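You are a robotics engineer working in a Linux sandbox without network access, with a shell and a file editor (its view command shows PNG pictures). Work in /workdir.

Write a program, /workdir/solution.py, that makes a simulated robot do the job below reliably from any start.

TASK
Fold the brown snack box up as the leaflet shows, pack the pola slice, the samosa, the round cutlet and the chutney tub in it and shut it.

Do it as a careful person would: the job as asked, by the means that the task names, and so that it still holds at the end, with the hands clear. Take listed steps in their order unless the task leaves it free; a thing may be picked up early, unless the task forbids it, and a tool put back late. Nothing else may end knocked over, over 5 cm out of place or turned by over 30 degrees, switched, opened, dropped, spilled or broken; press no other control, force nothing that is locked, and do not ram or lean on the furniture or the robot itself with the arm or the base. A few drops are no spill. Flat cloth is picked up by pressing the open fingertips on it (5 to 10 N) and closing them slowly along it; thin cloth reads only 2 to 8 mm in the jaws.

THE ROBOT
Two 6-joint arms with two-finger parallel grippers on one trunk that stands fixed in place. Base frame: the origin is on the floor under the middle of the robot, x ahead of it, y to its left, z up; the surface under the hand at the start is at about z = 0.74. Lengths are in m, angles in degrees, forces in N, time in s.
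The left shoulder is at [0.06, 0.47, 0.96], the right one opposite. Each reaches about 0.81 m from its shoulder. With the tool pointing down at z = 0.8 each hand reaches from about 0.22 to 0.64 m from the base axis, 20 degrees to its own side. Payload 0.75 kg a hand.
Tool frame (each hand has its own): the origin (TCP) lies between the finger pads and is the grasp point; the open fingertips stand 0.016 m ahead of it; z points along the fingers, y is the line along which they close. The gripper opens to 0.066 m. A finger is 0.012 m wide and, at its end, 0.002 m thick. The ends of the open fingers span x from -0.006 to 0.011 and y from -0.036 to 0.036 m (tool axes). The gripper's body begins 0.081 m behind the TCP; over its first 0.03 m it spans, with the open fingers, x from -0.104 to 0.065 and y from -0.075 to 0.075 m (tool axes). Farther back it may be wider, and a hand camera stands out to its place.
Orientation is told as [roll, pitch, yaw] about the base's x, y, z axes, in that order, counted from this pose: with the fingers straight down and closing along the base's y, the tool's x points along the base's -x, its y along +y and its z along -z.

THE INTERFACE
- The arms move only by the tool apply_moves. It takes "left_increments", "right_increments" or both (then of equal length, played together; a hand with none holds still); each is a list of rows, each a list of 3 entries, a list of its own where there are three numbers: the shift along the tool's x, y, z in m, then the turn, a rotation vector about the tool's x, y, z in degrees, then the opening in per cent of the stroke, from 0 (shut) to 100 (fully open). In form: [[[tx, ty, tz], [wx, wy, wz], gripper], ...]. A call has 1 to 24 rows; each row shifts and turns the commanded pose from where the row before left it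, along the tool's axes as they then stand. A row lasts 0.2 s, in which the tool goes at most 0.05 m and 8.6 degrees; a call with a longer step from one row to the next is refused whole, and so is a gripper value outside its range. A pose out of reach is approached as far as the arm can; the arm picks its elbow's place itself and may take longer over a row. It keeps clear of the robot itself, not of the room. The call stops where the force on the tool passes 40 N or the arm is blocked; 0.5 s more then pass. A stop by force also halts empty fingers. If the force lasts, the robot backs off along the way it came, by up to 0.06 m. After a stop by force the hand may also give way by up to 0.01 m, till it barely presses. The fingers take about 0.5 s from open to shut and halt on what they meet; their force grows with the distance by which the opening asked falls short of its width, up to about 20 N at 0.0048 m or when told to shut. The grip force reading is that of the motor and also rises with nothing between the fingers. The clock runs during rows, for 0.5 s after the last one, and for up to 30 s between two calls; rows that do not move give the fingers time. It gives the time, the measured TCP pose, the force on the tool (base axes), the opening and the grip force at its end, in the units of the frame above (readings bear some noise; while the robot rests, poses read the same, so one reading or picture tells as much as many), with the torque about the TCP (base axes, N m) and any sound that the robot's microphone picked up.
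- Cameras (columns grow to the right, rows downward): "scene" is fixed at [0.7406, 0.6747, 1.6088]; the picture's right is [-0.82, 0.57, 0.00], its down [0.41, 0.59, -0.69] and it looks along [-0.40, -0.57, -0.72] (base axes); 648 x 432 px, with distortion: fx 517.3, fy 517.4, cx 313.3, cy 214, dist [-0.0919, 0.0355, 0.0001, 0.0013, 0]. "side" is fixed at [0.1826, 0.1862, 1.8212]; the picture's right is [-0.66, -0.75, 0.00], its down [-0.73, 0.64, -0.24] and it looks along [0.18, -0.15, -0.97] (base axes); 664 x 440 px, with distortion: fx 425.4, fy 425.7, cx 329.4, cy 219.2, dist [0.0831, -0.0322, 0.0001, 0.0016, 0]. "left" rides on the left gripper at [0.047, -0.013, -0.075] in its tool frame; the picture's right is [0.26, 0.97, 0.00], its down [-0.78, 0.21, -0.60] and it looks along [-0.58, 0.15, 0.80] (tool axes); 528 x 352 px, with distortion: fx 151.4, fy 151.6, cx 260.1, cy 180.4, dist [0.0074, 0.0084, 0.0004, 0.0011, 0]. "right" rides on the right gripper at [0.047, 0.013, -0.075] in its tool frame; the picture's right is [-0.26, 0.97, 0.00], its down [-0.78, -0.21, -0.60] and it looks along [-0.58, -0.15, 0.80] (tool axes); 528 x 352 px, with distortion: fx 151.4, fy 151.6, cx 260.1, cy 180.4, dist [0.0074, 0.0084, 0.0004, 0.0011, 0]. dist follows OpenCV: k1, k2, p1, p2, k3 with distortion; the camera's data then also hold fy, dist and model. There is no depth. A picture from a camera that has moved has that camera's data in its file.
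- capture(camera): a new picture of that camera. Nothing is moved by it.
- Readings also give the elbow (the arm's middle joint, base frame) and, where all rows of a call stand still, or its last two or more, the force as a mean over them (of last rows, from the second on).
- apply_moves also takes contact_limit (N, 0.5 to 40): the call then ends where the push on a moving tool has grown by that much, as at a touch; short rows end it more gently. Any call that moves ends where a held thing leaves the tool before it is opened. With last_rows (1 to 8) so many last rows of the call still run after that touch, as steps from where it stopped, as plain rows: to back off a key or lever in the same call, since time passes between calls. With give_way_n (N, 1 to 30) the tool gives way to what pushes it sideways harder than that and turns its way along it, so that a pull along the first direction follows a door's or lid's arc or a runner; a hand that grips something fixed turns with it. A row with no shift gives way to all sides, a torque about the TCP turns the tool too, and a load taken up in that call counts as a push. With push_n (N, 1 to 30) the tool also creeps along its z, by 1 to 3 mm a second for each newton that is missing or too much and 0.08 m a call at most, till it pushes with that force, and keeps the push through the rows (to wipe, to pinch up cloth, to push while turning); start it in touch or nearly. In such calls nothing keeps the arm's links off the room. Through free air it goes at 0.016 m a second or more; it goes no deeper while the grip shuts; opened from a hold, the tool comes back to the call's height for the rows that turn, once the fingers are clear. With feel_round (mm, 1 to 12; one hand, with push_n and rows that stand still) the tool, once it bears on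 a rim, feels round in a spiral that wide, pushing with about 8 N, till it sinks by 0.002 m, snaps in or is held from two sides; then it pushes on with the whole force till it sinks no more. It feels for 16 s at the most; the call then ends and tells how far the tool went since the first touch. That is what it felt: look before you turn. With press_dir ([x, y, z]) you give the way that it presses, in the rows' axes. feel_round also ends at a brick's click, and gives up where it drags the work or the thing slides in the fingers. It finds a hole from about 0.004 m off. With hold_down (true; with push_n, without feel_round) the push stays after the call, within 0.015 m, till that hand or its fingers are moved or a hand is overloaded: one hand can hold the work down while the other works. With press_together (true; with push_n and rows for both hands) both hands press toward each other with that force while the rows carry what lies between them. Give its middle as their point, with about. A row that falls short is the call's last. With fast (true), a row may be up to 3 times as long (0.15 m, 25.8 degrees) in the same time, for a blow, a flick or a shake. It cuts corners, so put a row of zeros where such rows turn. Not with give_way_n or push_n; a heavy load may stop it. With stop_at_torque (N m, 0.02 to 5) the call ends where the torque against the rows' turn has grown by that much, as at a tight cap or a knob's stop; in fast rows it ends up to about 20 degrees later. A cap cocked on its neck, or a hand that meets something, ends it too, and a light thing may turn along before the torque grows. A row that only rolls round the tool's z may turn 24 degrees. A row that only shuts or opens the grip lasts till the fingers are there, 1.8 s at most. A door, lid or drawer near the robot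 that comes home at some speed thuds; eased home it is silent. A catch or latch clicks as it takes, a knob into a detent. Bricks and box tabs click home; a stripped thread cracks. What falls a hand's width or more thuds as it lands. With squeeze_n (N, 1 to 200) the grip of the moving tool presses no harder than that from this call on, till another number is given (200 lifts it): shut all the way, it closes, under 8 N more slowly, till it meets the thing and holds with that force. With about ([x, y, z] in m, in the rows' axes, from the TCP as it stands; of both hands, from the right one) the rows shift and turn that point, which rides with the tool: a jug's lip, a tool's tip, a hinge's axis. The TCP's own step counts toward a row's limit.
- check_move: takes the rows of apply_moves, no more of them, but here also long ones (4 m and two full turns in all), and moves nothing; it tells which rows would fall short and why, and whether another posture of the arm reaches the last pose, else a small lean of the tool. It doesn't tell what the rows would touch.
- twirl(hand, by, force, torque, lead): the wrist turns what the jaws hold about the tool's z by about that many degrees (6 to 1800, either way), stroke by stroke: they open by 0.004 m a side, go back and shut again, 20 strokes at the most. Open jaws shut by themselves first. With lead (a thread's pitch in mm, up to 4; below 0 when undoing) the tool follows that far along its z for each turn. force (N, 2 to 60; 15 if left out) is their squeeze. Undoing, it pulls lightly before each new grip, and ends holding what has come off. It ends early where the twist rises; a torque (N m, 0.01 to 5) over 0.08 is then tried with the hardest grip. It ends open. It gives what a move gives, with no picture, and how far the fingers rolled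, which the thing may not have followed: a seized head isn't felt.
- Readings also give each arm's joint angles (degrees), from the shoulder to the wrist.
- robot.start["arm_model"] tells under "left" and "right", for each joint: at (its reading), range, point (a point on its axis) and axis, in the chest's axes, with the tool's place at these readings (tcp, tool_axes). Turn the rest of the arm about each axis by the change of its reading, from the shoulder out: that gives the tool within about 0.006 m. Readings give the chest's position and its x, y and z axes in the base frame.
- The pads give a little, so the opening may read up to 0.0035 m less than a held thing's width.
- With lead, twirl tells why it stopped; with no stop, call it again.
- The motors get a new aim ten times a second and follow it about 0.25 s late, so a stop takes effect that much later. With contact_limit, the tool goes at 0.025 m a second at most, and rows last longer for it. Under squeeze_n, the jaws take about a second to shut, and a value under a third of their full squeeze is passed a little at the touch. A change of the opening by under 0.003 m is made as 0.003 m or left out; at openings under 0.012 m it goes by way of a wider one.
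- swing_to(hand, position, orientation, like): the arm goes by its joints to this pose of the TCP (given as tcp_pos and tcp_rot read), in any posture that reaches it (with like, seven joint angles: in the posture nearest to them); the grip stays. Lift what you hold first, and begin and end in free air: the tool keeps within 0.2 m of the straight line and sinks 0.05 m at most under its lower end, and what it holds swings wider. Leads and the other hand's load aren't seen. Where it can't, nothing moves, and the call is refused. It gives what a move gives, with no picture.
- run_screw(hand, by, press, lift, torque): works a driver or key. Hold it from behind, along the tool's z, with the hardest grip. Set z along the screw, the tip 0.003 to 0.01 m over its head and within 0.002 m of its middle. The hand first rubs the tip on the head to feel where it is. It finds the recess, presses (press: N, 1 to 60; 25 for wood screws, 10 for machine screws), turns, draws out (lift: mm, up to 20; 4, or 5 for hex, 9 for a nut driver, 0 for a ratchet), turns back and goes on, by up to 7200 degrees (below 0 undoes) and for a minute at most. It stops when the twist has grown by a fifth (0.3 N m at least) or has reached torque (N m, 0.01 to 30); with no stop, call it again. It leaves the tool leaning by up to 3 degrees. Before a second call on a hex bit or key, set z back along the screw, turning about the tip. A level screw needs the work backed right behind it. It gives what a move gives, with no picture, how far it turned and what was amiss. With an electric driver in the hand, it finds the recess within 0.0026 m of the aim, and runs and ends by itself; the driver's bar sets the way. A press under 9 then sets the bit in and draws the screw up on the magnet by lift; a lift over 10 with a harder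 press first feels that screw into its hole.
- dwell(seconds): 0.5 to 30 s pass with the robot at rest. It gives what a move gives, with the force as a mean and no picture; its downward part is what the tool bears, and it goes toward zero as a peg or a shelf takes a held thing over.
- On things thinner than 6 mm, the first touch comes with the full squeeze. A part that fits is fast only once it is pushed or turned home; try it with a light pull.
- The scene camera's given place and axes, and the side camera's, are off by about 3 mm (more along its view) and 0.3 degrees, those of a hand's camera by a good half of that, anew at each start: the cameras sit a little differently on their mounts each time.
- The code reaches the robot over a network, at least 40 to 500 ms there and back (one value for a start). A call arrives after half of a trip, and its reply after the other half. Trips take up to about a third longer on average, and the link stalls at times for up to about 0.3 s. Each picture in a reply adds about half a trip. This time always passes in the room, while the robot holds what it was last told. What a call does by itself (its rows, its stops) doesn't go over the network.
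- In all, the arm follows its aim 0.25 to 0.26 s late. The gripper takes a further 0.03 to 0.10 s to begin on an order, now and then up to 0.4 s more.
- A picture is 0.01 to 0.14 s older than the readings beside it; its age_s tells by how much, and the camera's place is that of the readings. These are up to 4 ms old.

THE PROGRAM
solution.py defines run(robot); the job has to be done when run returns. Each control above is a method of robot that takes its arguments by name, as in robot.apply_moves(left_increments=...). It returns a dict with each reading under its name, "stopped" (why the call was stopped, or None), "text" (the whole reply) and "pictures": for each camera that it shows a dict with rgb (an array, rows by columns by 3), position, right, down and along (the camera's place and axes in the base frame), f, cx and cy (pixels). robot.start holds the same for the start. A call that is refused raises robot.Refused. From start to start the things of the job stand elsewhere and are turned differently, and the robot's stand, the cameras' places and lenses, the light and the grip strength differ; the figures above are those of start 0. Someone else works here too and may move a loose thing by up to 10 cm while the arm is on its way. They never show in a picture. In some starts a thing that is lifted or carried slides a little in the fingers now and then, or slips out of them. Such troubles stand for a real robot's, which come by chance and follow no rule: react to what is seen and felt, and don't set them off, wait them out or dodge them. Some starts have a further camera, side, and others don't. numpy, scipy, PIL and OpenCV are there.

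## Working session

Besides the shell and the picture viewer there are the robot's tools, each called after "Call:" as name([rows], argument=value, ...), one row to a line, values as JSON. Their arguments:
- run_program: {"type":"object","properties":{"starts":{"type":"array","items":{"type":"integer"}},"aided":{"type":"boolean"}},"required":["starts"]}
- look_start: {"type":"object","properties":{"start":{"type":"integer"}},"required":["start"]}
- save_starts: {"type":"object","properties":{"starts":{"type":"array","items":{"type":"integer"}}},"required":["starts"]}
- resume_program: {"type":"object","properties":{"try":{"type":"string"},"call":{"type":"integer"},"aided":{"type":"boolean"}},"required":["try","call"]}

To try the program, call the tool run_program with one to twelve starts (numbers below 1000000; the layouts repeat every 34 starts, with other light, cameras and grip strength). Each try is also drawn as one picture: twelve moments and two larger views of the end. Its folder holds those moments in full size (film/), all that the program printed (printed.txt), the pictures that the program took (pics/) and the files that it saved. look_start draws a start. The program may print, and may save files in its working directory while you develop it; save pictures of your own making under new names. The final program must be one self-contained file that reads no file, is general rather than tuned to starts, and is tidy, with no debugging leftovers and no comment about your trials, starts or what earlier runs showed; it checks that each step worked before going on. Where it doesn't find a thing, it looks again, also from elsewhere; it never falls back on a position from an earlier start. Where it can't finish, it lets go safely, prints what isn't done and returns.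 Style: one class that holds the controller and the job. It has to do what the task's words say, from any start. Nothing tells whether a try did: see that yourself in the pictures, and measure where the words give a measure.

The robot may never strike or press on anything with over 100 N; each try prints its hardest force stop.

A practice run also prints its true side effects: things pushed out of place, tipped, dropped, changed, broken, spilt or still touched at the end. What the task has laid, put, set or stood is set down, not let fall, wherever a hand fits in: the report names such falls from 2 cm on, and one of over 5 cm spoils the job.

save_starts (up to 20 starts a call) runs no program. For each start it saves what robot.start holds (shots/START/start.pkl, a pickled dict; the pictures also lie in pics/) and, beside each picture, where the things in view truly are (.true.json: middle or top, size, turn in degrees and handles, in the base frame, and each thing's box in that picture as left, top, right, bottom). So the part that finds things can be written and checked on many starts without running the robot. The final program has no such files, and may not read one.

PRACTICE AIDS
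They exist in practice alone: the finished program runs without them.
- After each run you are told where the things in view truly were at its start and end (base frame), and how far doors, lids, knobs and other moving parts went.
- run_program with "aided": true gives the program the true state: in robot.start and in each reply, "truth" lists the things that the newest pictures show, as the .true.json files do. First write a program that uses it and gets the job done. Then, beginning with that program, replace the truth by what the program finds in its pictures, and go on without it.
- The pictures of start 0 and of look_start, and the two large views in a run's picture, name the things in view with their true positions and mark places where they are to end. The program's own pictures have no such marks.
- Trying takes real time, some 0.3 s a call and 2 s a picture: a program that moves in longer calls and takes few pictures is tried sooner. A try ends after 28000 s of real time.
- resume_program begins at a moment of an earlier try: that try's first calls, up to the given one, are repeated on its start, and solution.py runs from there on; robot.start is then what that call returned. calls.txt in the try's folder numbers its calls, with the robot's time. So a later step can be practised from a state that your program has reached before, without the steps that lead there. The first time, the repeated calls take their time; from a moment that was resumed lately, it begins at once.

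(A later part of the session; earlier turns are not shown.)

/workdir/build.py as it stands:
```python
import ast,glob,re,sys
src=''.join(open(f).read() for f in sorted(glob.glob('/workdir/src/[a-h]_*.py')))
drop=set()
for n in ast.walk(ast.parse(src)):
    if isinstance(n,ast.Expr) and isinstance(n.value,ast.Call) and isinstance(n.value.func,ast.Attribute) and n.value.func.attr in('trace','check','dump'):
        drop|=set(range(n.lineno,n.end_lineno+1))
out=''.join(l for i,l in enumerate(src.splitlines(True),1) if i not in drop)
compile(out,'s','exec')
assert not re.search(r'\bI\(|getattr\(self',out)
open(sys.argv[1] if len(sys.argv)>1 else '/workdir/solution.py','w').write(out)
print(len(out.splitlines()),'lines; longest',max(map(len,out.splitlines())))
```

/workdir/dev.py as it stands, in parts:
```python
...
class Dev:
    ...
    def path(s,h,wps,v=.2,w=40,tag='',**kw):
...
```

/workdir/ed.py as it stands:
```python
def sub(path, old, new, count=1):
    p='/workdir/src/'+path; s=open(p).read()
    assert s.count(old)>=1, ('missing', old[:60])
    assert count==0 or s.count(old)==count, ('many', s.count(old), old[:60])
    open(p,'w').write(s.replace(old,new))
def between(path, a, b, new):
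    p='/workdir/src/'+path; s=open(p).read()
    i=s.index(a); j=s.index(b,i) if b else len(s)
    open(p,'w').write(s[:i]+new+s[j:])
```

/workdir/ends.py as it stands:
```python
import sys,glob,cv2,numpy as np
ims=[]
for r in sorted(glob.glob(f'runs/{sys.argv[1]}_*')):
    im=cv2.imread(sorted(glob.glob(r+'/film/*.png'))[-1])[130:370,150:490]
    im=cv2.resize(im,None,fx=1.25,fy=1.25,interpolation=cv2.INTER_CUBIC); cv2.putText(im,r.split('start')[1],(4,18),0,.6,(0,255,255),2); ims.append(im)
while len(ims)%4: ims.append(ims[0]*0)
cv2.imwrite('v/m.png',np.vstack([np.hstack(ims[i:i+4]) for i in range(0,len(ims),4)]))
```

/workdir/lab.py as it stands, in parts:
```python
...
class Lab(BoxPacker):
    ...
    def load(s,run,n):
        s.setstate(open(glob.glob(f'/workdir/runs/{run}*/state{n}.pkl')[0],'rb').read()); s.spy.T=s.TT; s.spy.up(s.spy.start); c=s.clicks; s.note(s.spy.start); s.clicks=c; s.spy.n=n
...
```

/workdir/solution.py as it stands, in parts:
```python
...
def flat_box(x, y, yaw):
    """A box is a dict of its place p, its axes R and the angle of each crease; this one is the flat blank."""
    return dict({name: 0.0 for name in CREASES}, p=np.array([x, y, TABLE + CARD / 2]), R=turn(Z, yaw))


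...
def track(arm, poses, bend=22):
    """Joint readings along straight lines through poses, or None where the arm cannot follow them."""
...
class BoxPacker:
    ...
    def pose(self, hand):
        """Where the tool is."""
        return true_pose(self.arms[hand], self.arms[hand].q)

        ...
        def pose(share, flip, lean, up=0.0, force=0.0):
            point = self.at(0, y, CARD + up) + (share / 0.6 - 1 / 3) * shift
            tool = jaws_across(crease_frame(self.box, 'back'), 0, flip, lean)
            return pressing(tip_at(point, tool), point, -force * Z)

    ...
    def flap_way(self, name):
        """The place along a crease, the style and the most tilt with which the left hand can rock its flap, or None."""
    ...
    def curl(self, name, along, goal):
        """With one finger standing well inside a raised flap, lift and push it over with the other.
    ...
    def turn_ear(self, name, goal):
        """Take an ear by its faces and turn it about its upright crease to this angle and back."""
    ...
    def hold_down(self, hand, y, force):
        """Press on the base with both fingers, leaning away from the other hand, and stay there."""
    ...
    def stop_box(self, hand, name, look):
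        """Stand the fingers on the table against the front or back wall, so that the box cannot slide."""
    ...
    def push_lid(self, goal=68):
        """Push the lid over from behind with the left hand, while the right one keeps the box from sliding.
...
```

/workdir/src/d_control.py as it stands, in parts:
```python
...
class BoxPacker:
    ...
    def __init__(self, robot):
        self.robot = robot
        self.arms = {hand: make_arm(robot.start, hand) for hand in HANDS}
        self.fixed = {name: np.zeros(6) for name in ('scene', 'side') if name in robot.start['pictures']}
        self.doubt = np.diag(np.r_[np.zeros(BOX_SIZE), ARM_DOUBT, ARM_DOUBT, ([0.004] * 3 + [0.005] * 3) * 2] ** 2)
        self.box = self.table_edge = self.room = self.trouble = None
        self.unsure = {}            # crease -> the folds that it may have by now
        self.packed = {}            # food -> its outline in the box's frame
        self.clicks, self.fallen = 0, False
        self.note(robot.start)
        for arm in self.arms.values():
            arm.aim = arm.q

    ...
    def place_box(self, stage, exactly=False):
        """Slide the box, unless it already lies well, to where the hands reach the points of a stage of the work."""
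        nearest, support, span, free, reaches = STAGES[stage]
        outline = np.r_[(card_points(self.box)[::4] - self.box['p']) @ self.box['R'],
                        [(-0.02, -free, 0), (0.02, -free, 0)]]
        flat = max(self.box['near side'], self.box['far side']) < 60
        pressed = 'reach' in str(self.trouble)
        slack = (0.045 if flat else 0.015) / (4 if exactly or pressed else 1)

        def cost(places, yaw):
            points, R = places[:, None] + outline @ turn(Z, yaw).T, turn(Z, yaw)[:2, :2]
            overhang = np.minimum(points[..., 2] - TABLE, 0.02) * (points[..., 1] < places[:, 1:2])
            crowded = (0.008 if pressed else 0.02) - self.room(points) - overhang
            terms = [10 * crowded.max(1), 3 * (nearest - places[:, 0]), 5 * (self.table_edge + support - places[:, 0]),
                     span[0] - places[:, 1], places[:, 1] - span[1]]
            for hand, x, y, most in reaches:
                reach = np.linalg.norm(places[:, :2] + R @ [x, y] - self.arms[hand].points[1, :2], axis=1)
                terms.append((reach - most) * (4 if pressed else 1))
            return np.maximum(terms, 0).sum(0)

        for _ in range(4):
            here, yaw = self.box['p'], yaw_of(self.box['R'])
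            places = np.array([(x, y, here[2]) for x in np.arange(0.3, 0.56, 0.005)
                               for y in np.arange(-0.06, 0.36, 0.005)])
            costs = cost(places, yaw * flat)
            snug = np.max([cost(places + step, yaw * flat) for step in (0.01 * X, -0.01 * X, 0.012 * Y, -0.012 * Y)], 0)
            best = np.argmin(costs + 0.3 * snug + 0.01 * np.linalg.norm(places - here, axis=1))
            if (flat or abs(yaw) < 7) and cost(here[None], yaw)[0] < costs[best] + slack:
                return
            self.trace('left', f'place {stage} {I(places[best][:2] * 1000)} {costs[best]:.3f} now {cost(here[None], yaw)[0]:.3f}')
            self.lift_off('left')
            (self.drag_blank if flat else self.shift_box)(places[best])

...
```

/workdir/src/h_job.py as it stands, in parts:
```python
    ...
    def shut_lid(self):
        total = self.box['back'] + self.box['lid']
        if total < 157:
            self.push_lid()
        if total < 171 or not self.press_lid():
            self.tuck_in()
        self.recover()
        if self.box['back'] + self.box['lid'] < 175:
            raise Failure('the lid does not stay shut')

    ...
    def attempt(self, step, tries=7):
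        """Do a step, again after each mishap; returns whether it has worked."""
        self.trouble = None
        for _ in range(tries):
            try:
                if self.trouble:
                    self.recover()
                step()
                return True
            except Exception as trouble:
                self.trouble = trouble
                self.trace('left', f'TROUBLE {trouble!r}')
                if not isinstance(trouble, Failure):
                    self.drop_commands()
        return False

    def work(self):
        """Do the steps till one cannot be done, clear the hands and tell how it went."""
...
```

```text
truly, at the end (base frame, m): brown snack box middle [0.393, 0.018, 0.741], turned -1.0 degrees; brown snack box inside top [0.393, 0.019, 0.743], turned -1.0 degrees; small white board middle [0.43, -0.263, 0.745], turned -100.0 degrees; green napkin middle [0.638, -0.514, 0.763], its own corners [[0.653, -0.517, 0.741], [0.671, -0.41, 0.741], [0.606, -0.445, 0.754], [0.621, -0.633, 0.741]], 23% lying open; brown snack box wall top middle [0.392, -0.081, 0.79], turned to 81.5 degrees (shut 90.0, open 0.0); brown snack box front wall middle [0.392, -0.084, 0.766], turned to 89.5 degrees (shut 90.0, open 0.0); brown snack box inner wall middle [0.392, -0.078, 0.767], turned to 98.7 degrees (shut 90.0, open 0.0)
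truly, parts that move: brown snack box left side turns from 90 (shut) to 0 (open) degrees: 0 at the start, 0 to 154.3 on the way, 89.8 at the end; brown snack box left back ear turns from 90 (shut) to 0 (open) degrees: 0 at the start, -57.7 to 157.8 on the way, 89.4 at the end; brown snack box left front ear turns from 90 (shut) to 0 (open) degrees: -0 at the start, -57.7 to 152 on the way, 89.6 at the end; brown snack box back wall turns from 90 (shut) to 0 (open) degrees: -0 at the start, -0.9 to 90.5 on the way, 87.5 at the end; brown snack box front wall turns from 90 (shut) to 0 (open) degrees: -0 at the start, -0.2 to 90.5 on the way, 89.5 at the end; brown snack box wall top turns from 90 (shut) to 0 (open) degrees: -0 at the start, -1.1 to 97.8 on the way, 81.5 at the end; brown snack box inner wall turns from 90 (shut) to 0 (open) degrees: 0 at the start, -0.1 to 110.3 on the way, 98.7 at the end; brown snack box right side turns from 90 (shut) to 0 (open) degrees: 0 at the start, 0 to 149.6 on the way, 89.6 at the end
The box is folded, packed and shut.

start 2025: the program ran to its end; ended at 1501 s after 910 calls; force stops 0; side effects: none; picture: runs/142_start2025/film.png
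truly, at the start (base frame, m): brown snack box middle [0.392, 0.117, 0.741], turned 22.0 degrees; pola slice middle [0.357, -0.266, 0.761], turned 104.0 degrees; brown snack box inside top [0.391, 0.118, 0.743], turned 22.0 degrees; samosa middle [0.437, -0.246, 0.759], turned 104.0 degrees; round cutlet middle [0.519, -0.226, 0.759], turned -76.0 degrees; chutney tub middle [0.599, -0.206, 0.761], turned 104.0 degrees; small white board middle [0.478, -0.236, 0.745], turned 104.0 degrees; brown snack box left side middle [0.28, 0.072, 0.741], turned to 0.0 degrees (shut 90.0, open 0.0); brown snack box left front ear middle [0.327, -0.047, 0.741], turned to -0.0 degrees (shut 90.0, open 0.0); brown snack box left back ear middle [0.233, 0.188, 0.741], turned to 0.0 degrees (shut 90.0, open 0.0); brown snack box front wall middle [0.439, 0.0, 0.741], turned to -0.0 degrees (shut 90.0, open 0.0); brown snack box wall top middle [0.449, -0.025, 0.741], turned to -0.0 degrees (shut 90.0, open 0.0); brown snack box back wall middle [0.345, 0.233, 0.741], turned to -0.0 degrees (shut 90.0, open 0.0); brown snack box inner wall middle [0.459, -0.05, 0.741], turned to 0.0 degrees (shut 90.0, open 0.0); brown snack box right side middle [0.503, 0.162, 0.741], turned to 0.0 degrees (shut 90.0, open 0.0); green napkin middle [0.638, -0.464, 0.763], its own corners [[0.653, -0.467, 0.741], [0.671, -0.36, 0.741], [0.606, -0.395, 0.754], [0.621, -0.583, 0.741]], 23% lying open
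truly, at the end (base frame, m): brown snack box middle [0.383, 0.029, 0.741], turned -1.0 degrees; pola slice middle [0.422, 0.074, 0.754], turned -93.0 degrees; brown snack box inside top [0.383, 0.03, 0.743], turned -1.0 degrees; samosa middle [0.346, 0.074, 0.752], turned -14.0 degrees; small white board middle [0.478, -0.236, 0.745], turned 104.0 degrees; green napkin middle [0.638, -0.464, 0.763], its own corners [[0.653, -0.467, 0.741], [0.671, -0.36, 0.741], [0.606, -0.395, 0.754], [0.621, -0.583, 0.741]], 23% lying open; brown snack box wall top middle [0.382, -0.07, 0.79], turned to 80.1 degrees (shut 90.0, open 0.0); brown snack box left front ear middle [0.314, -0.069, 0.766], turned to 89.6 degrees (shut 90.0, open 0.0)
truly, parts that move: brown snack box left side turns from 90 (shut) to 0 (open) degrees: 0 at the start, 0 to 145.1 on the way, 89.6 at the end; brown snack box left front ear turns from 90 (shut) to 0 (open) degrees: -0 at the start, -24.6 to 152.3 on the way, 89.6 at the end; brown snack box left back ear turns from 90 (shut) to 0 (open) degrees: 0 at the start, -24.5 to 157.7 on the way, 90.1 at the end; brown snack box front wall turns from 90 (shut) to 0 (open) degrees: -0 at the start, -0.2 to 90.6 on the way, 89.5 at the end; brown snack box wall top turns from 90 (shut) to 0 (open) degrees: -0 at the start, -0.7 to 97.8 on the way, 80.1 at the end; brown snack box back wall turns from 90 (shut) to 0 (open) degrees: -0 at the start, -0.4 to 90.5 on the way, 87.5 at the end; brown snack box inner wall turns from 90 (shut) to 0 (open) degrees: 0 at the start, 0 to 109.7 on the way, 98.9 at the end; brown snack box right side turns from 90 (shut) to 0 (open) degrees: 0 at the start, 0 to 148.3 on the way, 89.6 at the end
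The box is folded, packed and shut.

start 2026: the program ran to its end; ended at 1796 s after 950 calls; force stops 1, the hardest at 40 N; side effects: none; picture: runs/142_start2026/film.png
truly, at the start (base frame, m): brown snack box middle [0.376, 0.196, 0.741], turned 36.0 degrees; pola slice middle [0.358, -0.228, 0.761], turned 94.0 degrees; brown snack box inside top [0.375, 0.197, 0.743], turned 36.0 degrees; samosa middle [0.441, -0.222, 0.759], turned 94.0 degrees; round cutlet middle [0.525, -0.216, 0.759], turned -86.0 degrees; chutney tub middle [0.608, -0.21, 0.761], turned 94.0 degrees; brown snack box front wall middle [0.45, 0.094, 0.741], turned to -0.0 degrees (shut 90.0, open 0.0); brown snack box wall top middle [0.466, 0.072, 0.741], turned to -0.0 degrees (shut 90.0, open 0.0); brown snack box inner wall middle [0.482, 0.051, 0.741], turned to 0.0 degrees (shut 90.0, open 0.0); brown snack box left front ear middle [0.354, 0.022, 0.741], turned to 0.0 degrees (shut 90.0, open 0.0); brown snack box left side middle [0.279, 0.125, 0.741], turned to 0.0 degrees (shut 90.0, open 0.0); brown snack box right front ear middle [0.549, 0.164, 0.741], turned to -0.0 degrees (shut 90.0, open 0.0); brown snack box right side middle [0.473, 0.267, 0.741], turned to 0.0 degrees (shut 90.0, open 0.0); brown snack box back wall middle [0.302, 0.297, 0.741], turned to -0.0 degrees (shut 90.0, open 0.0); brown snack box left back ear middle [0.205, 0.226, 0.741], turned to 0.0 degrees (shut 90.0, open 0.0); brown snack box right back ear middle [0.399, 0.368, 0.741], turned to 0.0 degrees (shut 90.0, open 0.0)
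truly, at the end (base frame, m): brown snack box middle [0.391, 0.031, 0.741], turned 1.0 degrees; pola slice middle [0.431, 0.073, 0.754], turned -91.0 degrees; brown snack box inside top [0.391, 0.032, 0.743], turned 1.0 degrees; samosa middle [0.356, 0.071, 0.752], turned -14.0 degrees; round cutlet middle [0.437, -0.014, 0.752], turned -177.0 degrees; green napkin middle [0.588, -0.413, 0.763], its own corners [[0.603, -0.417, 0.741], [0.621, -0.31, 0.741], [0.556, -0.345, 0.754], [0.571, -0.533, 0.741]], 23% lying open; small white board middle [0.483, -0.219, 0.745], turned 94.0 degrees; brown snack box wall top middle [0.393, -0.068, 0.79], turned to 80.9 degrees (shut 90.0, open 0.0); brown snack box left front ear middle [0.325, -0.069, 0.766], turned to 89.6 degrees (shut 90.0, open 0.0)
truly, parts that move: brown snack box front wall turns from 90 (shut) to 0 (open) degrees: -0 at the start, -0.2 to 90.6 on the way, 89.5 at the end; brown snack box wall top turns from 90 (shut) to 0 (open) degrees: -0 at the start, -0.1 to 97.4 on the way, 80.9 at the end; brown snack box inner wall turns from 90 (shut) to 0 (open) degrees: 0 at the start, 0 to 111.8 on the way, 98.2 at the end; brown snack box left front ear turns from 90 (shut) to 0 (open) degrees: 0 at the start, -32.2 to 153.4 on the way, 89.6 at the end; brown snack box left side turns from 90 (shut) to 0 (open) degrees: 0 at the start, 0 to 147.6 on the way, 89.6 at the end; brown snack box right front ear turns from 90 (shut) to 0 (open) degrees: -0 at the start, -32.5 to 150.6 on the way, 89.6 at the end; brown snack box right side turns from 90 (shut) to 0 (open) degrees: 0 at the start, 0 to 148 on the way, 89.6 at the end; brown snack box back wall turns from 90 (shut) to 0 (open) degrees: -0 at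 the start, -0.7 to 90.5 on the way, 87.5 at the end
The box is folded, packed and shut.

start 2027: the program ran to its end; ended at 1592 s after 967 calls; force stops 1, the hardest at 40 N; side effects: none; picture: runs/142_start2027/film.png
truly, at the start (base frame, m): brown snack box middle [0.282, 0.041, 0.741], turned -21.0 degrees; pola slice middle [0.325, -0.263, 0.761], turned 106.0 degrees; brown snack box inside top [0.282, 0.043, 0.743], turned -21.0 degrees; samosa middle [0.404, -0.24, 0.759], turned 106.0 degrees; round cutlet middle [0.485, -0.217, 0.759], turned -74.0 degrees; chutney tub middle [0.565, -0.195, 0.761], turned 106.0 degrees; small white board middle [0.445, -0.229, 0.745], turned 106.0 degrees; brown snack box right front ear middle [0.35, -0.12, 0.741], turned to -0.0 degrees (shut 90.0, open 0.0); brown snack box inner wall middle [0.219, -0.127, 0.741], turned to 0.0 degrees (shut 90.0, open 0.0); brown snack box right side middle [0.395, -0.001, 0.741], turned to 0.0 degrees (shut 90.0, open 0.0); brown snack box back wall middle [0.326, 0.159, 0.741], turned to -0.0 degrees (shut 90.0, open 0.0); brown snack box left side middle [0.169, 0.084, 0.741], turned to 0.0 degrees (shut 90.0, open 0.0); brown snack box front wall middle [0.238, -0.076, 0.741], turned to -0.0 degrees (shut 90.0, open 0.0); brown snack box wall top middle [0.228, -0.102, 0.741], turned to 0.0 degrees (shut 90.0, open 0.0); brown snack box right back ear middle [0.439, 0.116, 0.741], turned to 0.0 degrees (shut 90.0, open 0.0); green napkin middle [0.538, -0.464, 0.763], its own corners [[0.553, -0.467, 0.741], [0.571, -0.36, 0.741], [0.506, -0.395, 0.754], [0.521, -0.583, 0.741]], 23% lying open
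truly, at the end (base frame, m): brown snack box middle [0.386, 0.022, 0.741], turned 1.0 degrees; pola slice middle [0.426, 0.066, 0.754], turned -94.0 degrees; brown snack box inside top [0.386, 0.023, 0.743], turned 1.0 degrees; samosa middle [0.349, 0.063, 0.752], turned -10.0 degrees; green napkin middle [0.538, -0.464, 0.763], its own corners [[0.553, -0.467, 0.741], [0.571, -0.36, 0.741], [0.506, -0.395, 0.754], [0.521, -0.583, 0.741]], 23% lying open; small white board middle [0.444, -0.227, 0.745], turned 106.0 degrees; brown snack box wall top middle [0.388, -0.077, 0.79], turned to 80.2 degrees (shut 90.0, open 0.0); brown snack box front wall middle [0.388, -0.08, 0.766], turned to 89.5 degrees (shut 90.0, open 0.0)
truly, parts that move: brown snack box right front ear turns from 90 (shut) to 0 (open) degrees: -0 at the start, -30.6 to 148.9 on the way, 89.6 at the end; brown snack box inner wall turns from 90 (shut) to 0 (open) degrees: 0 at the start, -0.1 to 110.7 on the way, 98.8 at the end; brown snack box right side turns from 90 (shut) to 0 (open) degrees: 0 at the start, 0 to 147.6 on the way, 89.6 at the end; brown snack box back wall turns from 90 (shut) to 0 (open) degrees: -0 at the start, -0.7 to 90.5 on the way, 87.5 at the end; brown snack box left side turns from 90 (shut) to 0 (open) degrees: 0 at the start, 0 to 154.9 on the way, 89.7 at the end; brown snack box front wall turns from 90 (shut) to 0 (open) degrees: -0 at the start, -0.2 to 90.6 on the way, 89.5 at the end; brown snack box wall top turns from 90 (shut) to 0 (open) degrees: 0 at the start, -1 to 97.3 on the way, 80.2 at the end; brown snack box right back ear turns from 90 (shut) to 0 (open) degrees: 0 at the start, -30.6 to 149.3 on the way, 89.6 at the end
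The box is folded, packed and shut.

start 2028: the program ran to its end; ended at 1455 s after 945 calls; force stops 0; side effects: none; picture: runs/142_start2028/film.png
truly, at the start (base frame, m): brown snack box middle [0.396, 0.133, 0.741], turned -22.0 degrees; pola slice middle [0.551, -0.187, 0.761], turned -94.0 degrees; brown snack box inside top [0.397, 0.135, 0.743], turned -22.0 degrees; samosa middle [0.469, -0.183, 0.759], turned -94.0 degrees; round cutlet middle [0.384, -0.177, 0.759], turned 86.0 degrees; chutney tub middle [0.302, -0.172, 0.761], turned -94.0 degrees; small white board middle [0.426, -0.18, 0.745], turned -94.0 degrees; brown snack box left side middle [0.284, 0.179, 0.741], turned to 0.0 degrees (shut 90.0, open 0.0); brown snack box front wall middle [0.348, 0.017, 0.741], turned to -0.0 degrees (shut 90.0, open 0.0); brown snack box left front ear middle [0.236, 0.061, 0.741], turned to -0.0 degrees (shut 90.0, open 0.0); brown snack box wall top middle [0.338, -0.009, 0.741], turned to -0.0 degrees (shut 90.0, open 0.0); brown snack box inner wall middle [0.328, -0.033, 0.741], turned to 0.0 degrees (shut 90.0, open 0.0); brown snack box back wall middle [0.444, 0.249, 0.741], turned to -0.0 degrees (shut 90.0, open 0.0); brown snack box left back ear middle [0.332, 0.295, 0.741], turned to 0.0 degrees (shut 90.0, open 0.0); brown snack box right front ear middle [0.459, -0.031, 0.741], turned to -0.0 degrees (shut 90.0, open 0.0); brown snack box right side middle [0.508, 0.087, 0.741], turned to 0.0 degrees (shut 90.0, open 0.0)
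truly, at the end (base frame, m): brown snack box middle [0.389, 0.029, 0.741], turned 0.0 degrees; pola slice middle [0.442, 0.078, 0.754], turned -117.0 degrees; brown snack box inside top [0.389, 0.031, 0.743], turned 0.0 degrees; round cutlet middle [0.435, -0.01, 0.752], turned -65.0 degrees; chutney tub middle [0.35, -0.011, 0.754], turned -93.0 degrees; small white board middle [0.426, -0.18, 0.745], turned -94.0 degrees; green napkin middle [0.638, -0.414, 0.763], its own corners [[0.653, -0.417, 0.741], [0.671, -0.31, 0.741], [0.606, -0.345, 0.754], [0.621, -0.533, 0.741]], 23% lying open; brown snack box wall top middle [0.388, -0.07, 0.79], turned to 79.4 degrees (shut 90.0, open 0.0); brown snack box left front ear middle [0.321, -0.069, 0.766], turned to 89.6 degrees (shut 90.0, open 0.0)
truly, parts that move: brown snack box left side turns from 90 (shut) to 0 (open) degrees: 0 at the start, 0 to 148.1 on the way, 89.5 at the end; brown snack box front wall turns from 90 (shut) to 0 (open) degrees: -0 at the start, -0.2 to 91.1 on the way, 89.5 at the end; brown snack box left front ear turns from 90 (shut) to 0 (open) degrees: -0 at the start, -31.7 to 152.9 on the way, 89.6 at the end; brown snack box wall top turns from 90 (shut) to 0 (open) degrees: -0 at the start, -0.1 to 97.7 on the way, 79.4 at the end; brown snack box inner wall turns from 90 (shut) to 0 (open) degrees: 0 at the start, 0 to 110.9 on the way, 99.6 at the end; brown snack box back wall turns from 90 (shut) to 0 (open) degrees: -0 at the start, -0.7 to 90.5 on the way, 88 at the end; brown snack box left back ear turns from 90 (shut) to 0 (open) degrees: 0 at the start, -31.7 to 158.5 on the way, 90.4 at the end; brown snack box right front ear turns from 90 (shut) to 0 (open) degrees: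 -0 at the start, -29.8 to 146.2 on the way, 89.6 at the end
The box is folded, packed and shut.

start 2029: the program ran to its end; ended at 1404 s after 860 calls; force stops 1, the hardest at 40 N; side effects: none; picture: runs/142_start2029/film.png
truly, at the start (base frame, m): brown snack box middle [0.358, 0.072, 0.741], turned -17.0 degrees; pola slice middle [0.334, -0.202, 0.761], turned 84.0 degrees; brown snack box inside top [0.359, 0.074, 0.743], turned -17.0 degrees; samosa middle [0.416, -0.21, 0.759], turned 84.0 degrees; round cutlet middle [0.5, -0.219, 0.759], turned -96.0 degrees; chutney tub middle [0.582, -0.227, 0.761], turned 84.0 degrees; brown snack box front wall middle [0.321, -0.048, 0.741], turned to -0.0 degrees (shut 90.0, open 0.0); brown snack box right side middle [0.474, 0.036, 0.741], turned to 0.0 degrees (shut 90.0, open 0.0); brown snack box left side middle [0.243, 0.108, 0.741], turned to 0.0 degrees (shut 90.0, open 0.0); brown snack box wall top middle [0.313, -0.074, 0.741], turned to -0.0 degrees (shut 90.0, open 0.0); brown snack box back wall middle [0.396, 0.192, 0.741], turned to -0.0 degrees (shut 90.0, open 0.0); brown snack box right front ear middle [0.436, -0.085, 0.741], turned to -0.0 degrees (shut 90.0, open 0.0); brown snack box inner wall middle [0.305, -0.1, 0.741], turned to 0.0 degrees (shut 90.0, open 0.0); brown snack box left front ear middle [0.205, -0.014, 0.741], turned to -0.0 degrees (shut 90.0, open 0.0); brown snack box right back ear middle [0.511, 0.156, 0.741], turned to 0.0 degrees (shut 90.0, open 0.0); brown snack box left back ear middle [0.281, 0.227, 0.741], turned to 0.0 degrees (shut 90.0, open 0.0)
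truly, at the end (base frame, m): brown snack box middle [0.392, 0.029, 0.741], turned 0.0 degrees; pola slice middle [0.432, 0.075, 0.754], turned -91.0 degrees; brown snack box inside top [0.392, 0.03, 0.743], turned 0.0 degrees; samosa middle [0.357, 0.068, 0.752], turned -16.0 degrees; chutney tub middle [0.355, -0.012, 0.754], turned 114.0 degrees; green napkin middle [0.588, -0.464, 0.763], its own corners [[0.603, -0.467, 0.741], [0.621, -0.36, 0.741], [0.556, -0.395, 0.754], [0.571, -0.583, 0.741]], 23% lying open; small white board middle [0.46, -0.214, 0.745], turned 84.0 degrees; brown snack box wall top middle [0.393, -0.07, 0.79], turned to 80.3 degrees (shut 90.0, open 0.0)
truly, parts that move: brown snack box front wall turns from 90 (shut) to 0 (open) degrees: -0 at the start, -0.2 to 90.6 on the way, 89.5 at the end; brown snack box right side turns from 90 (shut) to 0 (open) degrees: 0 at the start, 0 to 146.7 on the way, 89.6 at the end; brown snack box left side turns from 90 (shut) to 0 (open) degrees: 0 at the start, 0 to 151.3 on the way, 89.6 at the end; brown snack box wall top turns from 90 (shut) to 0 (open) degrees: -0 at the start, -1.1 to 97.7 on the way, 80.3 at the end; brown snack box back wall turns from 90 (shut) to 0 (open) degrees: -0 at the start, -0.7 to 90.5 on the way, 87.5 at the end; brown snack box right front ear turns from 90 (shut) to 0 (open) degrees: -0 at the start, -27.9 to 153.4 on the way, 89.6 at the end; brown snack box inner wall turns from 90 (shut) to 0 (open) degrees: 0 at the start, -0.1 to 109.7 on the way, 98.7 at the end; brown snack box left front ear turns from 90 (shut) to 0 (open) degrees: -0 at the start, -47.1 to 153.2 on the way, 89.6 at the end
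The box is folded, packed and shut.
```

```bash
cd /workdir && python3 ends.py 142 && cat fresh.sh res.sh && tail -30 runs/142_start2019/calls.txt | cut -c1-200
```

```text
#!/bin/bash
cat > /workdir/solution.py <<EOT
import sys; sys.path.insert(0,'/workdir')
from lab import *
def run(robot):
    Lab(robot).go($1,${2:-3})
EOT
#!/bin/bash
# usage: res.sh upto tries  -> solution.py resumes from a dump
cat > /workdir/solution.py <<EOT
import sys; sys.path.insert(0,'/workdir')
from lab import *
def run(robot):
    s=Lab(robot,*which(robot)); s.go($1,${2:-3})
EOT
704 1144.2 s capture
705 1149.3 s apply_moves
706 1152.9 s apply_moves
707 1152.9 s capture
708 1154.4 s apply_moves
709 1156.0 s apply_moves
710 1158.8 s apply_moves
711 1162.8 s apply_moves
712 1162.9 s capture
713 1163.0 s capture
714 1167.7 s apply_moves
715 1167.7 s capture
716 1172.8 s apply_moves
717 1176.5 s apply_moves
718 1176.5 s capture
719 1177.8 s apply_moves
720 1179.4 s apply_moves
721 1181.8 s apply_moves
722 1185.8 s apply_moves
723 1185.9 s capture
724 1186.0 s capture
725 1190.5 s apply_moves
726 1190.6 s capture
727 1195.7 s apply_moves
728 1199.3 s apply_moves
729 1199.4 s capture
730 1200.7 s apply_moves
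731 1202.2 s apply_moves
732 1205.1 s apply_moves
733 1209.1 s apply_moves
```

View /workdir/v/m.png

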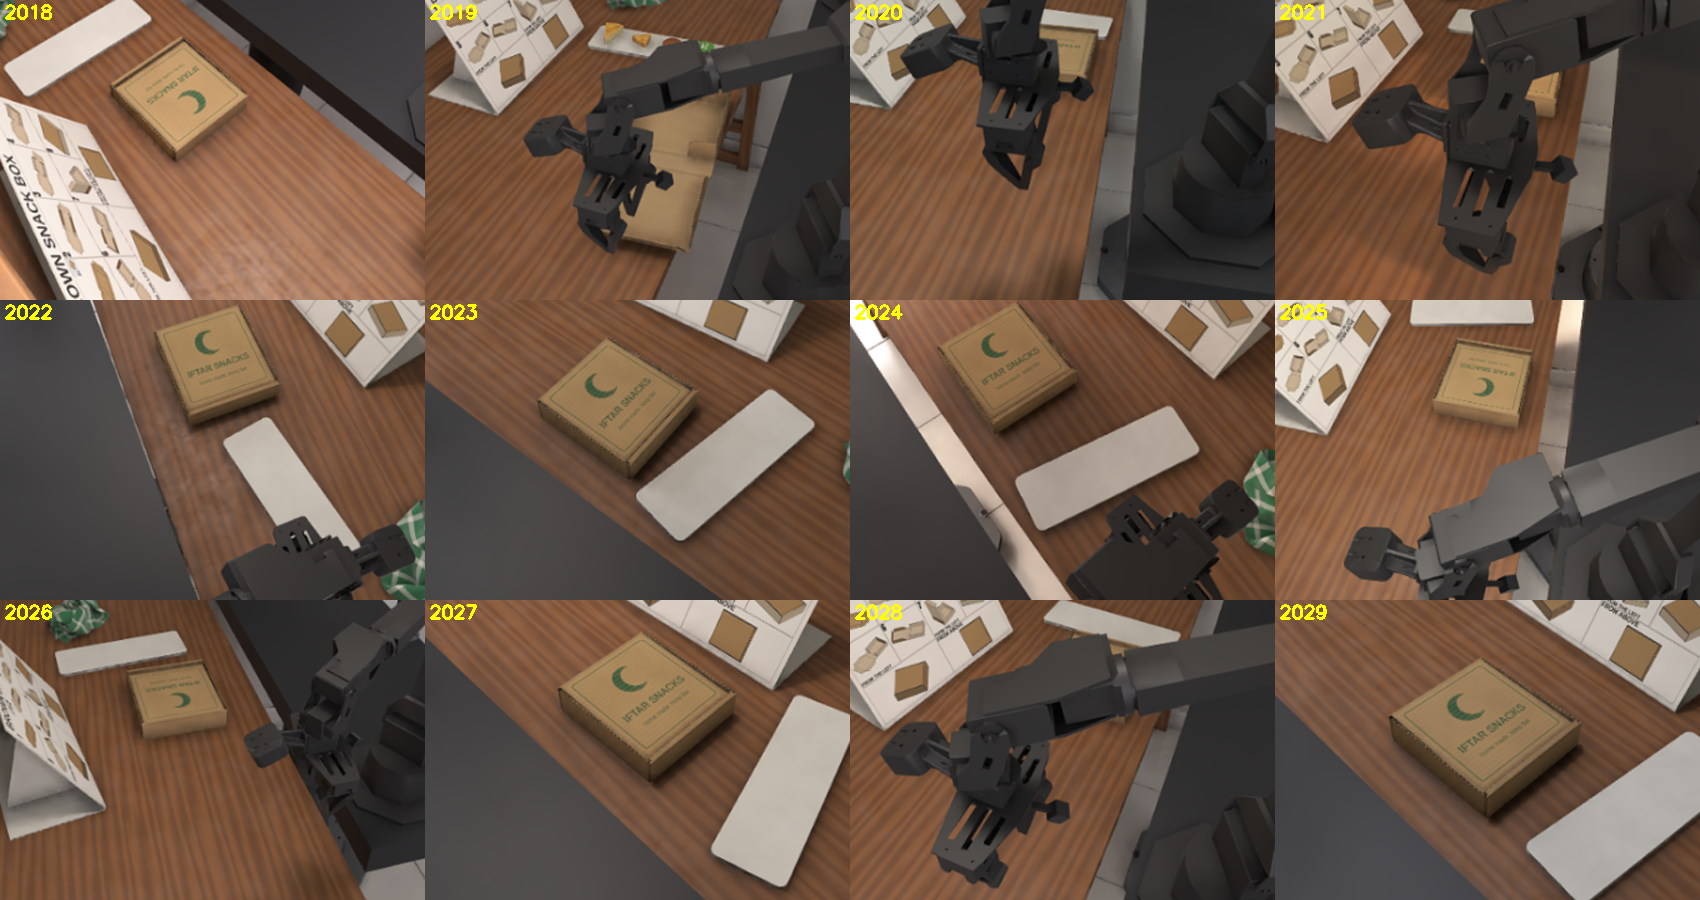

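View /workdir/runs/142_start2019/film.png

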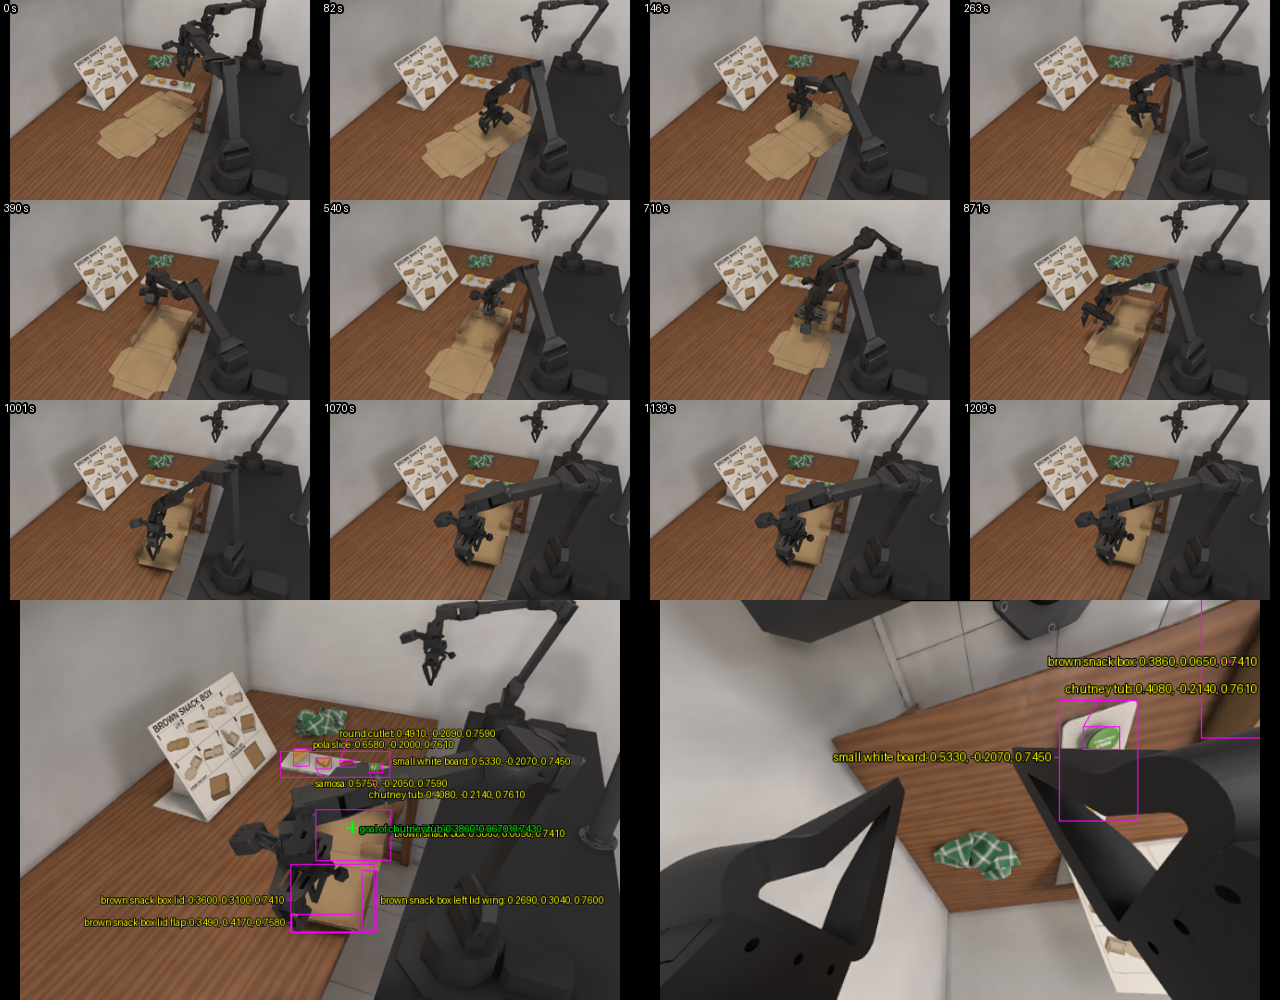

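```bash
cd /workdir && ls shots | head -50 | tr '\n' ' '; cat > reach_lid.py <<'EOF'
import pickle, sys, numpy as np, importlib
sys.path.insert(0,'/workdir')
import solution as S
from types import SimpleNamespace
start=pickle.load(open('shots/13/start.pkl','rb'))
class Stop(Exception): pass
class P(S.BoxPacker):
    def approach(s,*a,**k): raise Stop
    def travel(s,*a,**k): raise Stop
s=P(SimpleNamespace(start=start,Refused=KeyError))
def mk(x,y,yaw,**k):
    b=S.flat_box(x,y,yaw); b.update(S.LOCKED); b.update({'near back ear':89,'far back ear':89,'near wing':92,'far wing':92,'tuck':55}); b.update(k); return b
def ok(f):
    try: f()
    except Stop: return '#'
    except S.Failure: return '.'
for yaw in (-7,-3,0,3,6):
    print('yaw',yaw,'  y from 0.0 to 0.22')
    for x in np.arange(.36,.45,.01):
        row=''
        for y in np.arange(0,.23,.02):
            s.box=mk(x,y,yaw); row+=ok(s.raise_lid)
        print(f'{x:.2f}',row)
EOF
time python3 reach_lid.py
```

```text
0 1 10 11 12 13 14 15 16 17 18 19 2 20 21 22 23 24 25 26 27 28 29 3 30 31 32 33 4 5 6 7 8 9 yaw -7   y from 0.0 to 0.22
0.36 ############
0.37 ############
0.38 ############
0.39 ############
0.40 ############
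0.41 ############
0.42 .###########
0.43 .###########
0.44 .###########
0.45 .###########
yaw -3   y from 0.0 to 0.22
0.36 ############
0.37 .###########
0.38 .###########
0.39 .###########
0.40 .###########
0.41 .###########
0.42 .###########
0.43 .###########
0.44 ..##########
0.45 ..##########
yaw 0   y from 0.0 to 0.22
0.36 ............
0.37 .###########
0.38 .###########
0.39 .###########
0.40 .###########
0.41 ..##########
0.42 ..##########
0.43 ..##########
0.44 ..##########
0.45 ..##########
yaw 3   y from 0.0 to 0.22
0.36 ............
0.37 ............
0.38 ..##########
0.39 ..##########
0.40 ..##########
0.41 ..##########
0.42 ..##########
0.43 ...#########
0.44 ...#########
0.45 ...#########
yaw 6   y from 0.0 to 0.22
0.36 ............
0.37 ............
0.38 ............
0.39 ............
0.40 ..##########
0.41 ...#########
0.42 ...#########
0.43 ...#########
0.44 ...#########
0.45 ...#########
real	0m19.977s
user	0m20.086s
sys	0m0.052s
```

```bash
cd /workdir && cat > reach_all.py <<'EOF'
import pickle, sys, numpy as np
sys.path.insert(0,'/workdir')
import solution as S
from types import SimpleNamespace
start=pickle.load(open('shots/13/start.pkl','rb'))
class Stop(Exception): pass
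class P(S.BoxPacker):
    def approach(s,*a,**k): raise Stop
    def travel(s,*a,**k): raise Stop
s=P(SimpleNamespace(start=start,Refused=KeyError)); s.table_edge=0.2
def mk(x,y,yaw,**k):
    b=S.flat_box(x,y,yaw); b.update(k); return b
SID={'near side':88,'far side':88}; EAR=dict(SID,**{f'{a} {b} ear':85 for a in('near','far') for b in('front','back')})
LK=dict(EAR,**S.LOCKED); FL=dict(LK,**{'near wing':92,'far wing':92,'tuck':55})
def flap(name,goal,ang):
    def f():
        w=s.flap_way(name)
        if w is None: raise S.Failure
        for a in ang:
            s.box[name]=a
            try: s.curl(name,w[0],goal)
            except Stop: pass
        raise Stop
    return f
def pl():
    s.stop_box=lambda *a:None
    try: s.push_lid()
    finally: del s.stop_box
def hd(hand,y):
    def f():
        def ap(h,pose,*a):
            if S.track(s.arms[h],[pose,dict(pose,p=pose['p']-0.07*S.Z)],8) is None: raise S.Failure
            raise Stop
        s.approach=ap
        try: s.hold_down(hand,y,20)
        finally: del s.approach
    return f
T={'near':({'far side':88},flap('near side',156,(35,70))),
 'nfe':(SID,lambda:s.turn_ear('near front ear',154)),'ffe':(SID,lambda:s.turn_ear('far front ear',154)),
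 'nbe':(SID,lambda:s.turn_ear('near back ear',163)),'fbe':(SID,lambda:s.turn_ear('far back ear',163)),
 'inner':(EAR,flap('inner',55,())),'holdL':(EAR,hd('left',.04)),'lift':(dict(EAR,inner=18),s.lift_front),
 'top':(dict(EAR,inner=18,front=35),s.crease_top),'roll':(dict(EAR,inner=18,front=35,top=45),s.roll_front),'press':(LK,s.press_front),
 'nwing':(LK,flap('near wing',160,(35,70))),'fwing':(LK,flap('far wing',160,(35,70))),'tuck':(LK,flap('tuck',98,(35,))),'holdR':(FL,hd('right',-.01)),
 'stopF':(dict(FL,back=35),lambda:s.stop_box('right','front',True)),'push':(dict(FL,back=35),pl),
 'tuckin':(dict(FL,back=90,lid=64),s.tuck_in),'stopB':(dict(FL,back=86,lid=75),lambda:s.stop_box('left','back',False)),'presslid':(dict(FL,back=86,lid=88),s.press_lid)}
def ok(f):
    try: f()
    except Stop: return '#'
    except S.Failure: return '.'
for name in sys.argv[1:]:
    k,f=T[name]; print(name,' y=0..0.24 by .04; yaw -6 0 6')
    for x in np.arange(.36,.47,.02):
        rows=[]
        for yaw in (-6,0,6):
            row=''
            for y in np.arange(0,.25,.04):
                s.box=mk(x,y,yaw,**k); row+=ok(f)
            rows.append(row)
        print(f'{x:.2f}',*rows,flush=True)
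EOF
(python3 reach_all.py near nfe ffe nbe fbe inner holdL lift top press > /tmp/r1.txt &  python3 reach_all.py nwing fwing tuck holdR stopF push tuckin stopB presslid roll > /tmp/r2.txt; wait); paste /tmp/r1.txt /tmp/r2.txt | expand -t 48
```

```text
near  y=0..0.24 by .04; yaw -6 0 6              nwing  y=0..0.24 by .04; yaw -6 0 6
0.36 ....... ....... .......                    0.36 ####### ....... .......
0.38 ####### ....... .......                    0.38 ####### ####### .......
0.40 ####### ####### #######                    0.40 ####### ####### .......
0.42 ####### ####### #######                    0.42 ####### ####### #######
0.44 ####### ####### #######                    0.44 ####### ####### #######
0.46 ####### ####### #######                    0.46 ####### ####### #######
nfe  y=0..0.24 by .04; yaw -6 0 6               fwing  y=0..0.24 by .04; yaw -6 0 6
0.36 ....... ....... ..#####                    0.36 ####### ####### #######
0.38 ....... .###### .######                    0.38 ####### ####### #######
0.40 .###### .###### ..#####                    0.40 ####### ####### #######
0.42 .###### ..##### ..#####                    0.42 ####### ####### #######
0.44 .###### ..##### ..#####                    0.44 ####### ####### #######
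0.46 ..##### ..##### ..#####                    0.46 ####### ####### #######
ffe  y=0..0.24 by .04; yaw -6 0 6               tuck  y=0..0.24 by .04; yaw -6 0 6
0.36 ....### ....### ....###                    0.36 ####### ####### #######
0.38 .....## .....## .....##                    0.38 ####### ####### #######
0.40 .....## .....## .....##                    0.40 ####### ####### #######
0.42 ......# ......# ......#                    0.42 ####### ####### #######
0.44 ......# ......# .......                    0.44 ####### ####### #######
0.46 ....... ....... .......                    0.46 ####### ####### #######
nbe  y=0..0.24 by .04; yaw -6 0 6               holdR  y=0..0.24 by .04; yaw -6 0 6
0.36 ####### ....... .......                    0.36 ####... ####... ####...
0.38 ####### ####### .......                    0.38 ####... ####... ####...
0.40 ####### ####### #######                    0.40 ####... ####... ###....
0.42 ####### ####### #######                    0.42 ###.... ###.... ###....
0.44 ####### ####### #######                    0.44 ###.... ###.... ##.....
0.46 ####### ####### #######                    0.46 ###.... ##..... ##.....
fbe  y=0..0.24 by .04; yaw -6 0 6               stopF  y=0..0.24 by .04; yaw -6 0 6
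0.36 ####### ####### #######                    0.36 ####### ######. ######.
0.38 ####### ####### #######                    0.38 ######. ######. ######.
0.40 .###### ####### #######                    0.40 ######. ######. #####..
0.42 .###### .###### #######                    0.42 ######. #####.. #####..
0.44 ..##### .###### .######                    0.44 #####.. #####.. ####...
0.46 ...#### ..##### ..#####                    0.46 #####.. #####.. ####...
inner  y=0..0.24 by .04; yaw -6 0 6             push  y=0..0.24 by .04; yaw -6 0 6
0.36 ...#### ...#### ....###                    0.36 ####### ####### #######
0.38 ....### ...#### ....###                    0.38 ####### ####### #######
0.40 ....### ....### ....###                    0.40 ####### ####### #######
0.42 ....### .....## ....###                    0.42 ####### ####### #######
0.44 ....### ....### .....##                    0.44 ####### ####### #######
0.46 ....### .....## ......#                    0.46 ####### ####### #######
holdL  y=0..0.24 by .04; yaw -6 0 6             tuckin  y=0..0.24 by .04; yaw -6 0 6
0.36 ####### ####### #######                    0.36 ####... ####... #####..
0.38 ####### ####### #######                    0.38 ####... ####... ####...
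0.40 ####### ####### #######                    0.40 ####... ####... ####...
0.42 ####### ####### #######                    0.42 ####... ####... ####...
0.44 ####### ####### #######                    0.44 ###.... ####... ####...
0.46 ####### ####### #######                    0.46 ###.... ###.... ####...
lift  y=0..0.24 by .04; yaw -6 0 6              stopB  y=0..0.24 by .04; yaw -6 0 6
0.36 ######. ######. ######.                    0.36 ####### ####### #######
0.38 #####.. ######. ######.                    0.38 ####### ####### #######
0.40 #####.. #####.. ######.                    0.40 ####### ####### #######
0.42 #####.. #####.. #####..                    0.42 ####### ####### #######
0.44 #####.. #####.. #####..                    0.44 ####### ####### #######
0.46 #####.. #####.. #####..                    0.46 ####### ####### #######
top  y=0..0.24 by .04; yaw -6 0 6               presslid  y=0..0.24 by .04; yaw -6 0 6
0.36 ####... ####... ####...                    0.36 #####.. #####.. #####..
0.38 #####.. ####... ####...                    0.38 ####... #####.. #####..
0.40 ###.#.. ####... ####...                    0.40 ####... ####... #####..
0.42 ####... ###.... ###....                    0.42 ####... ####... ####...
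0.44 ###.... ###.... ####...                    0.44 ####... ####... ####...
0.46 ###.... ###.... ###....                    0.46 ####... ####... ####...
press  y=0..0.24 by .04; yaw -6 0 6             roll  y=0..0.24 by .04; yaw -6 0 6
0.36 #####.. #####.. ####...                    0.36 ####... ####... ####...
0.38 ####... ####... ####...                    0.38 ####... ####... ####...
0.40 ####... ####... ####...                    0.40 ####... ####... ####...
0.42 ####... ####... ###....                    0.42 ###.... ###.... ###....
0.44 ###.... ###.... ###....                    0.44 ###.... ###.... ###....
0.46 ###.... ###.... ##.....                    0.46 ###.... ###.... ###....
```

```bash
cd /workdir && cat > /tmp/e.py <<'EOF'
import sys; sys.path.insert(0,'/workdir')
from ed import *
D='d_control.py'
sub(D, "        self.clicks, self.fallen = 0, False\n", "        self.misses = 0             # how often a pose of the present step was out of reach\n        self.clicks, self.fallen = 0, False\n")
sub(D, '''to where the hands reach the points of a stage of the work."""\n''', '''to where the hands reach the points of a stage of the work.

        Each miss in the present step widens the margins that are kept from the limits of reach."""\n''')
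sub(D, """        pressed = 'reach' in str(self.trouble)
        slack = (0.045 if flat else 0.015) / (4 if exactly or pressed else 1)
""", """        strictness, margin = 4 if exactly or self.misses else 1, 0.005 * self.misses
        slack, askew = (0.045 if flat else 0.015) / strictness, 7 / np.sqrt(strictness)
""")
sub(D, """            crowded = (0.008 if pressed else 0.02) - self.room(points) - overhang
            terms = [10 * crowded.max(1), 3 * (nearest - places[:, 0]), 5 * (self.table_edge + support - places[:, 0]),
                     span[0] - places[:, 1], places[:, 1] - span[1]]""", """            crowded = (0.008 if self.misses else 0.02) - self.room(points) - overhang
            terms = [10 * crowded.max(1), 3 * (nearest + margin - places[:, 0]),
                     5 * (self.table_edge + support - places[:, 0]), span[0] - places[:, 1], places[:, 1] - span[1]]""")
sub(D, "terms.append((reach - most) * (4 if pressed else 1))", "terms.append((reach + margin - most) * (4 if self.misses else 1))")
sub(D, "abs(yaw) < 7)", "abs(yaw) < askew)")
H='h_job.py'
sub(H, "        self.trouble = None\n        for _ in range(tries):", "        self.trouble, self.misses = None, 0\n        for _ in range(tries):")
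sub(H, "                self.trouble = trouble\n", "                self.trouble = trouble\n                self.misses += 'reach' in str(trouble)\n")
sub(H, "        total = self.box['back'] + self.box['lid']\n        if total < 157:", "        total = self.box['back'] + self.box['lid']\n        if self.trouble and total < 100:\n            self.place_box('packing')\n        if total < 157:")
EOF
python3 /tmp/e.py && python3 build.py && sed -n 20,140p lab.py | grep -n "attempt\|trouble\|def go" 
```

```text
2107 lines; longest 120
59:    def go(s,upto=99,tries=3):
63:            if not s.attempt(steps[s.done][1],tries): print('GAVE UP'); break
```

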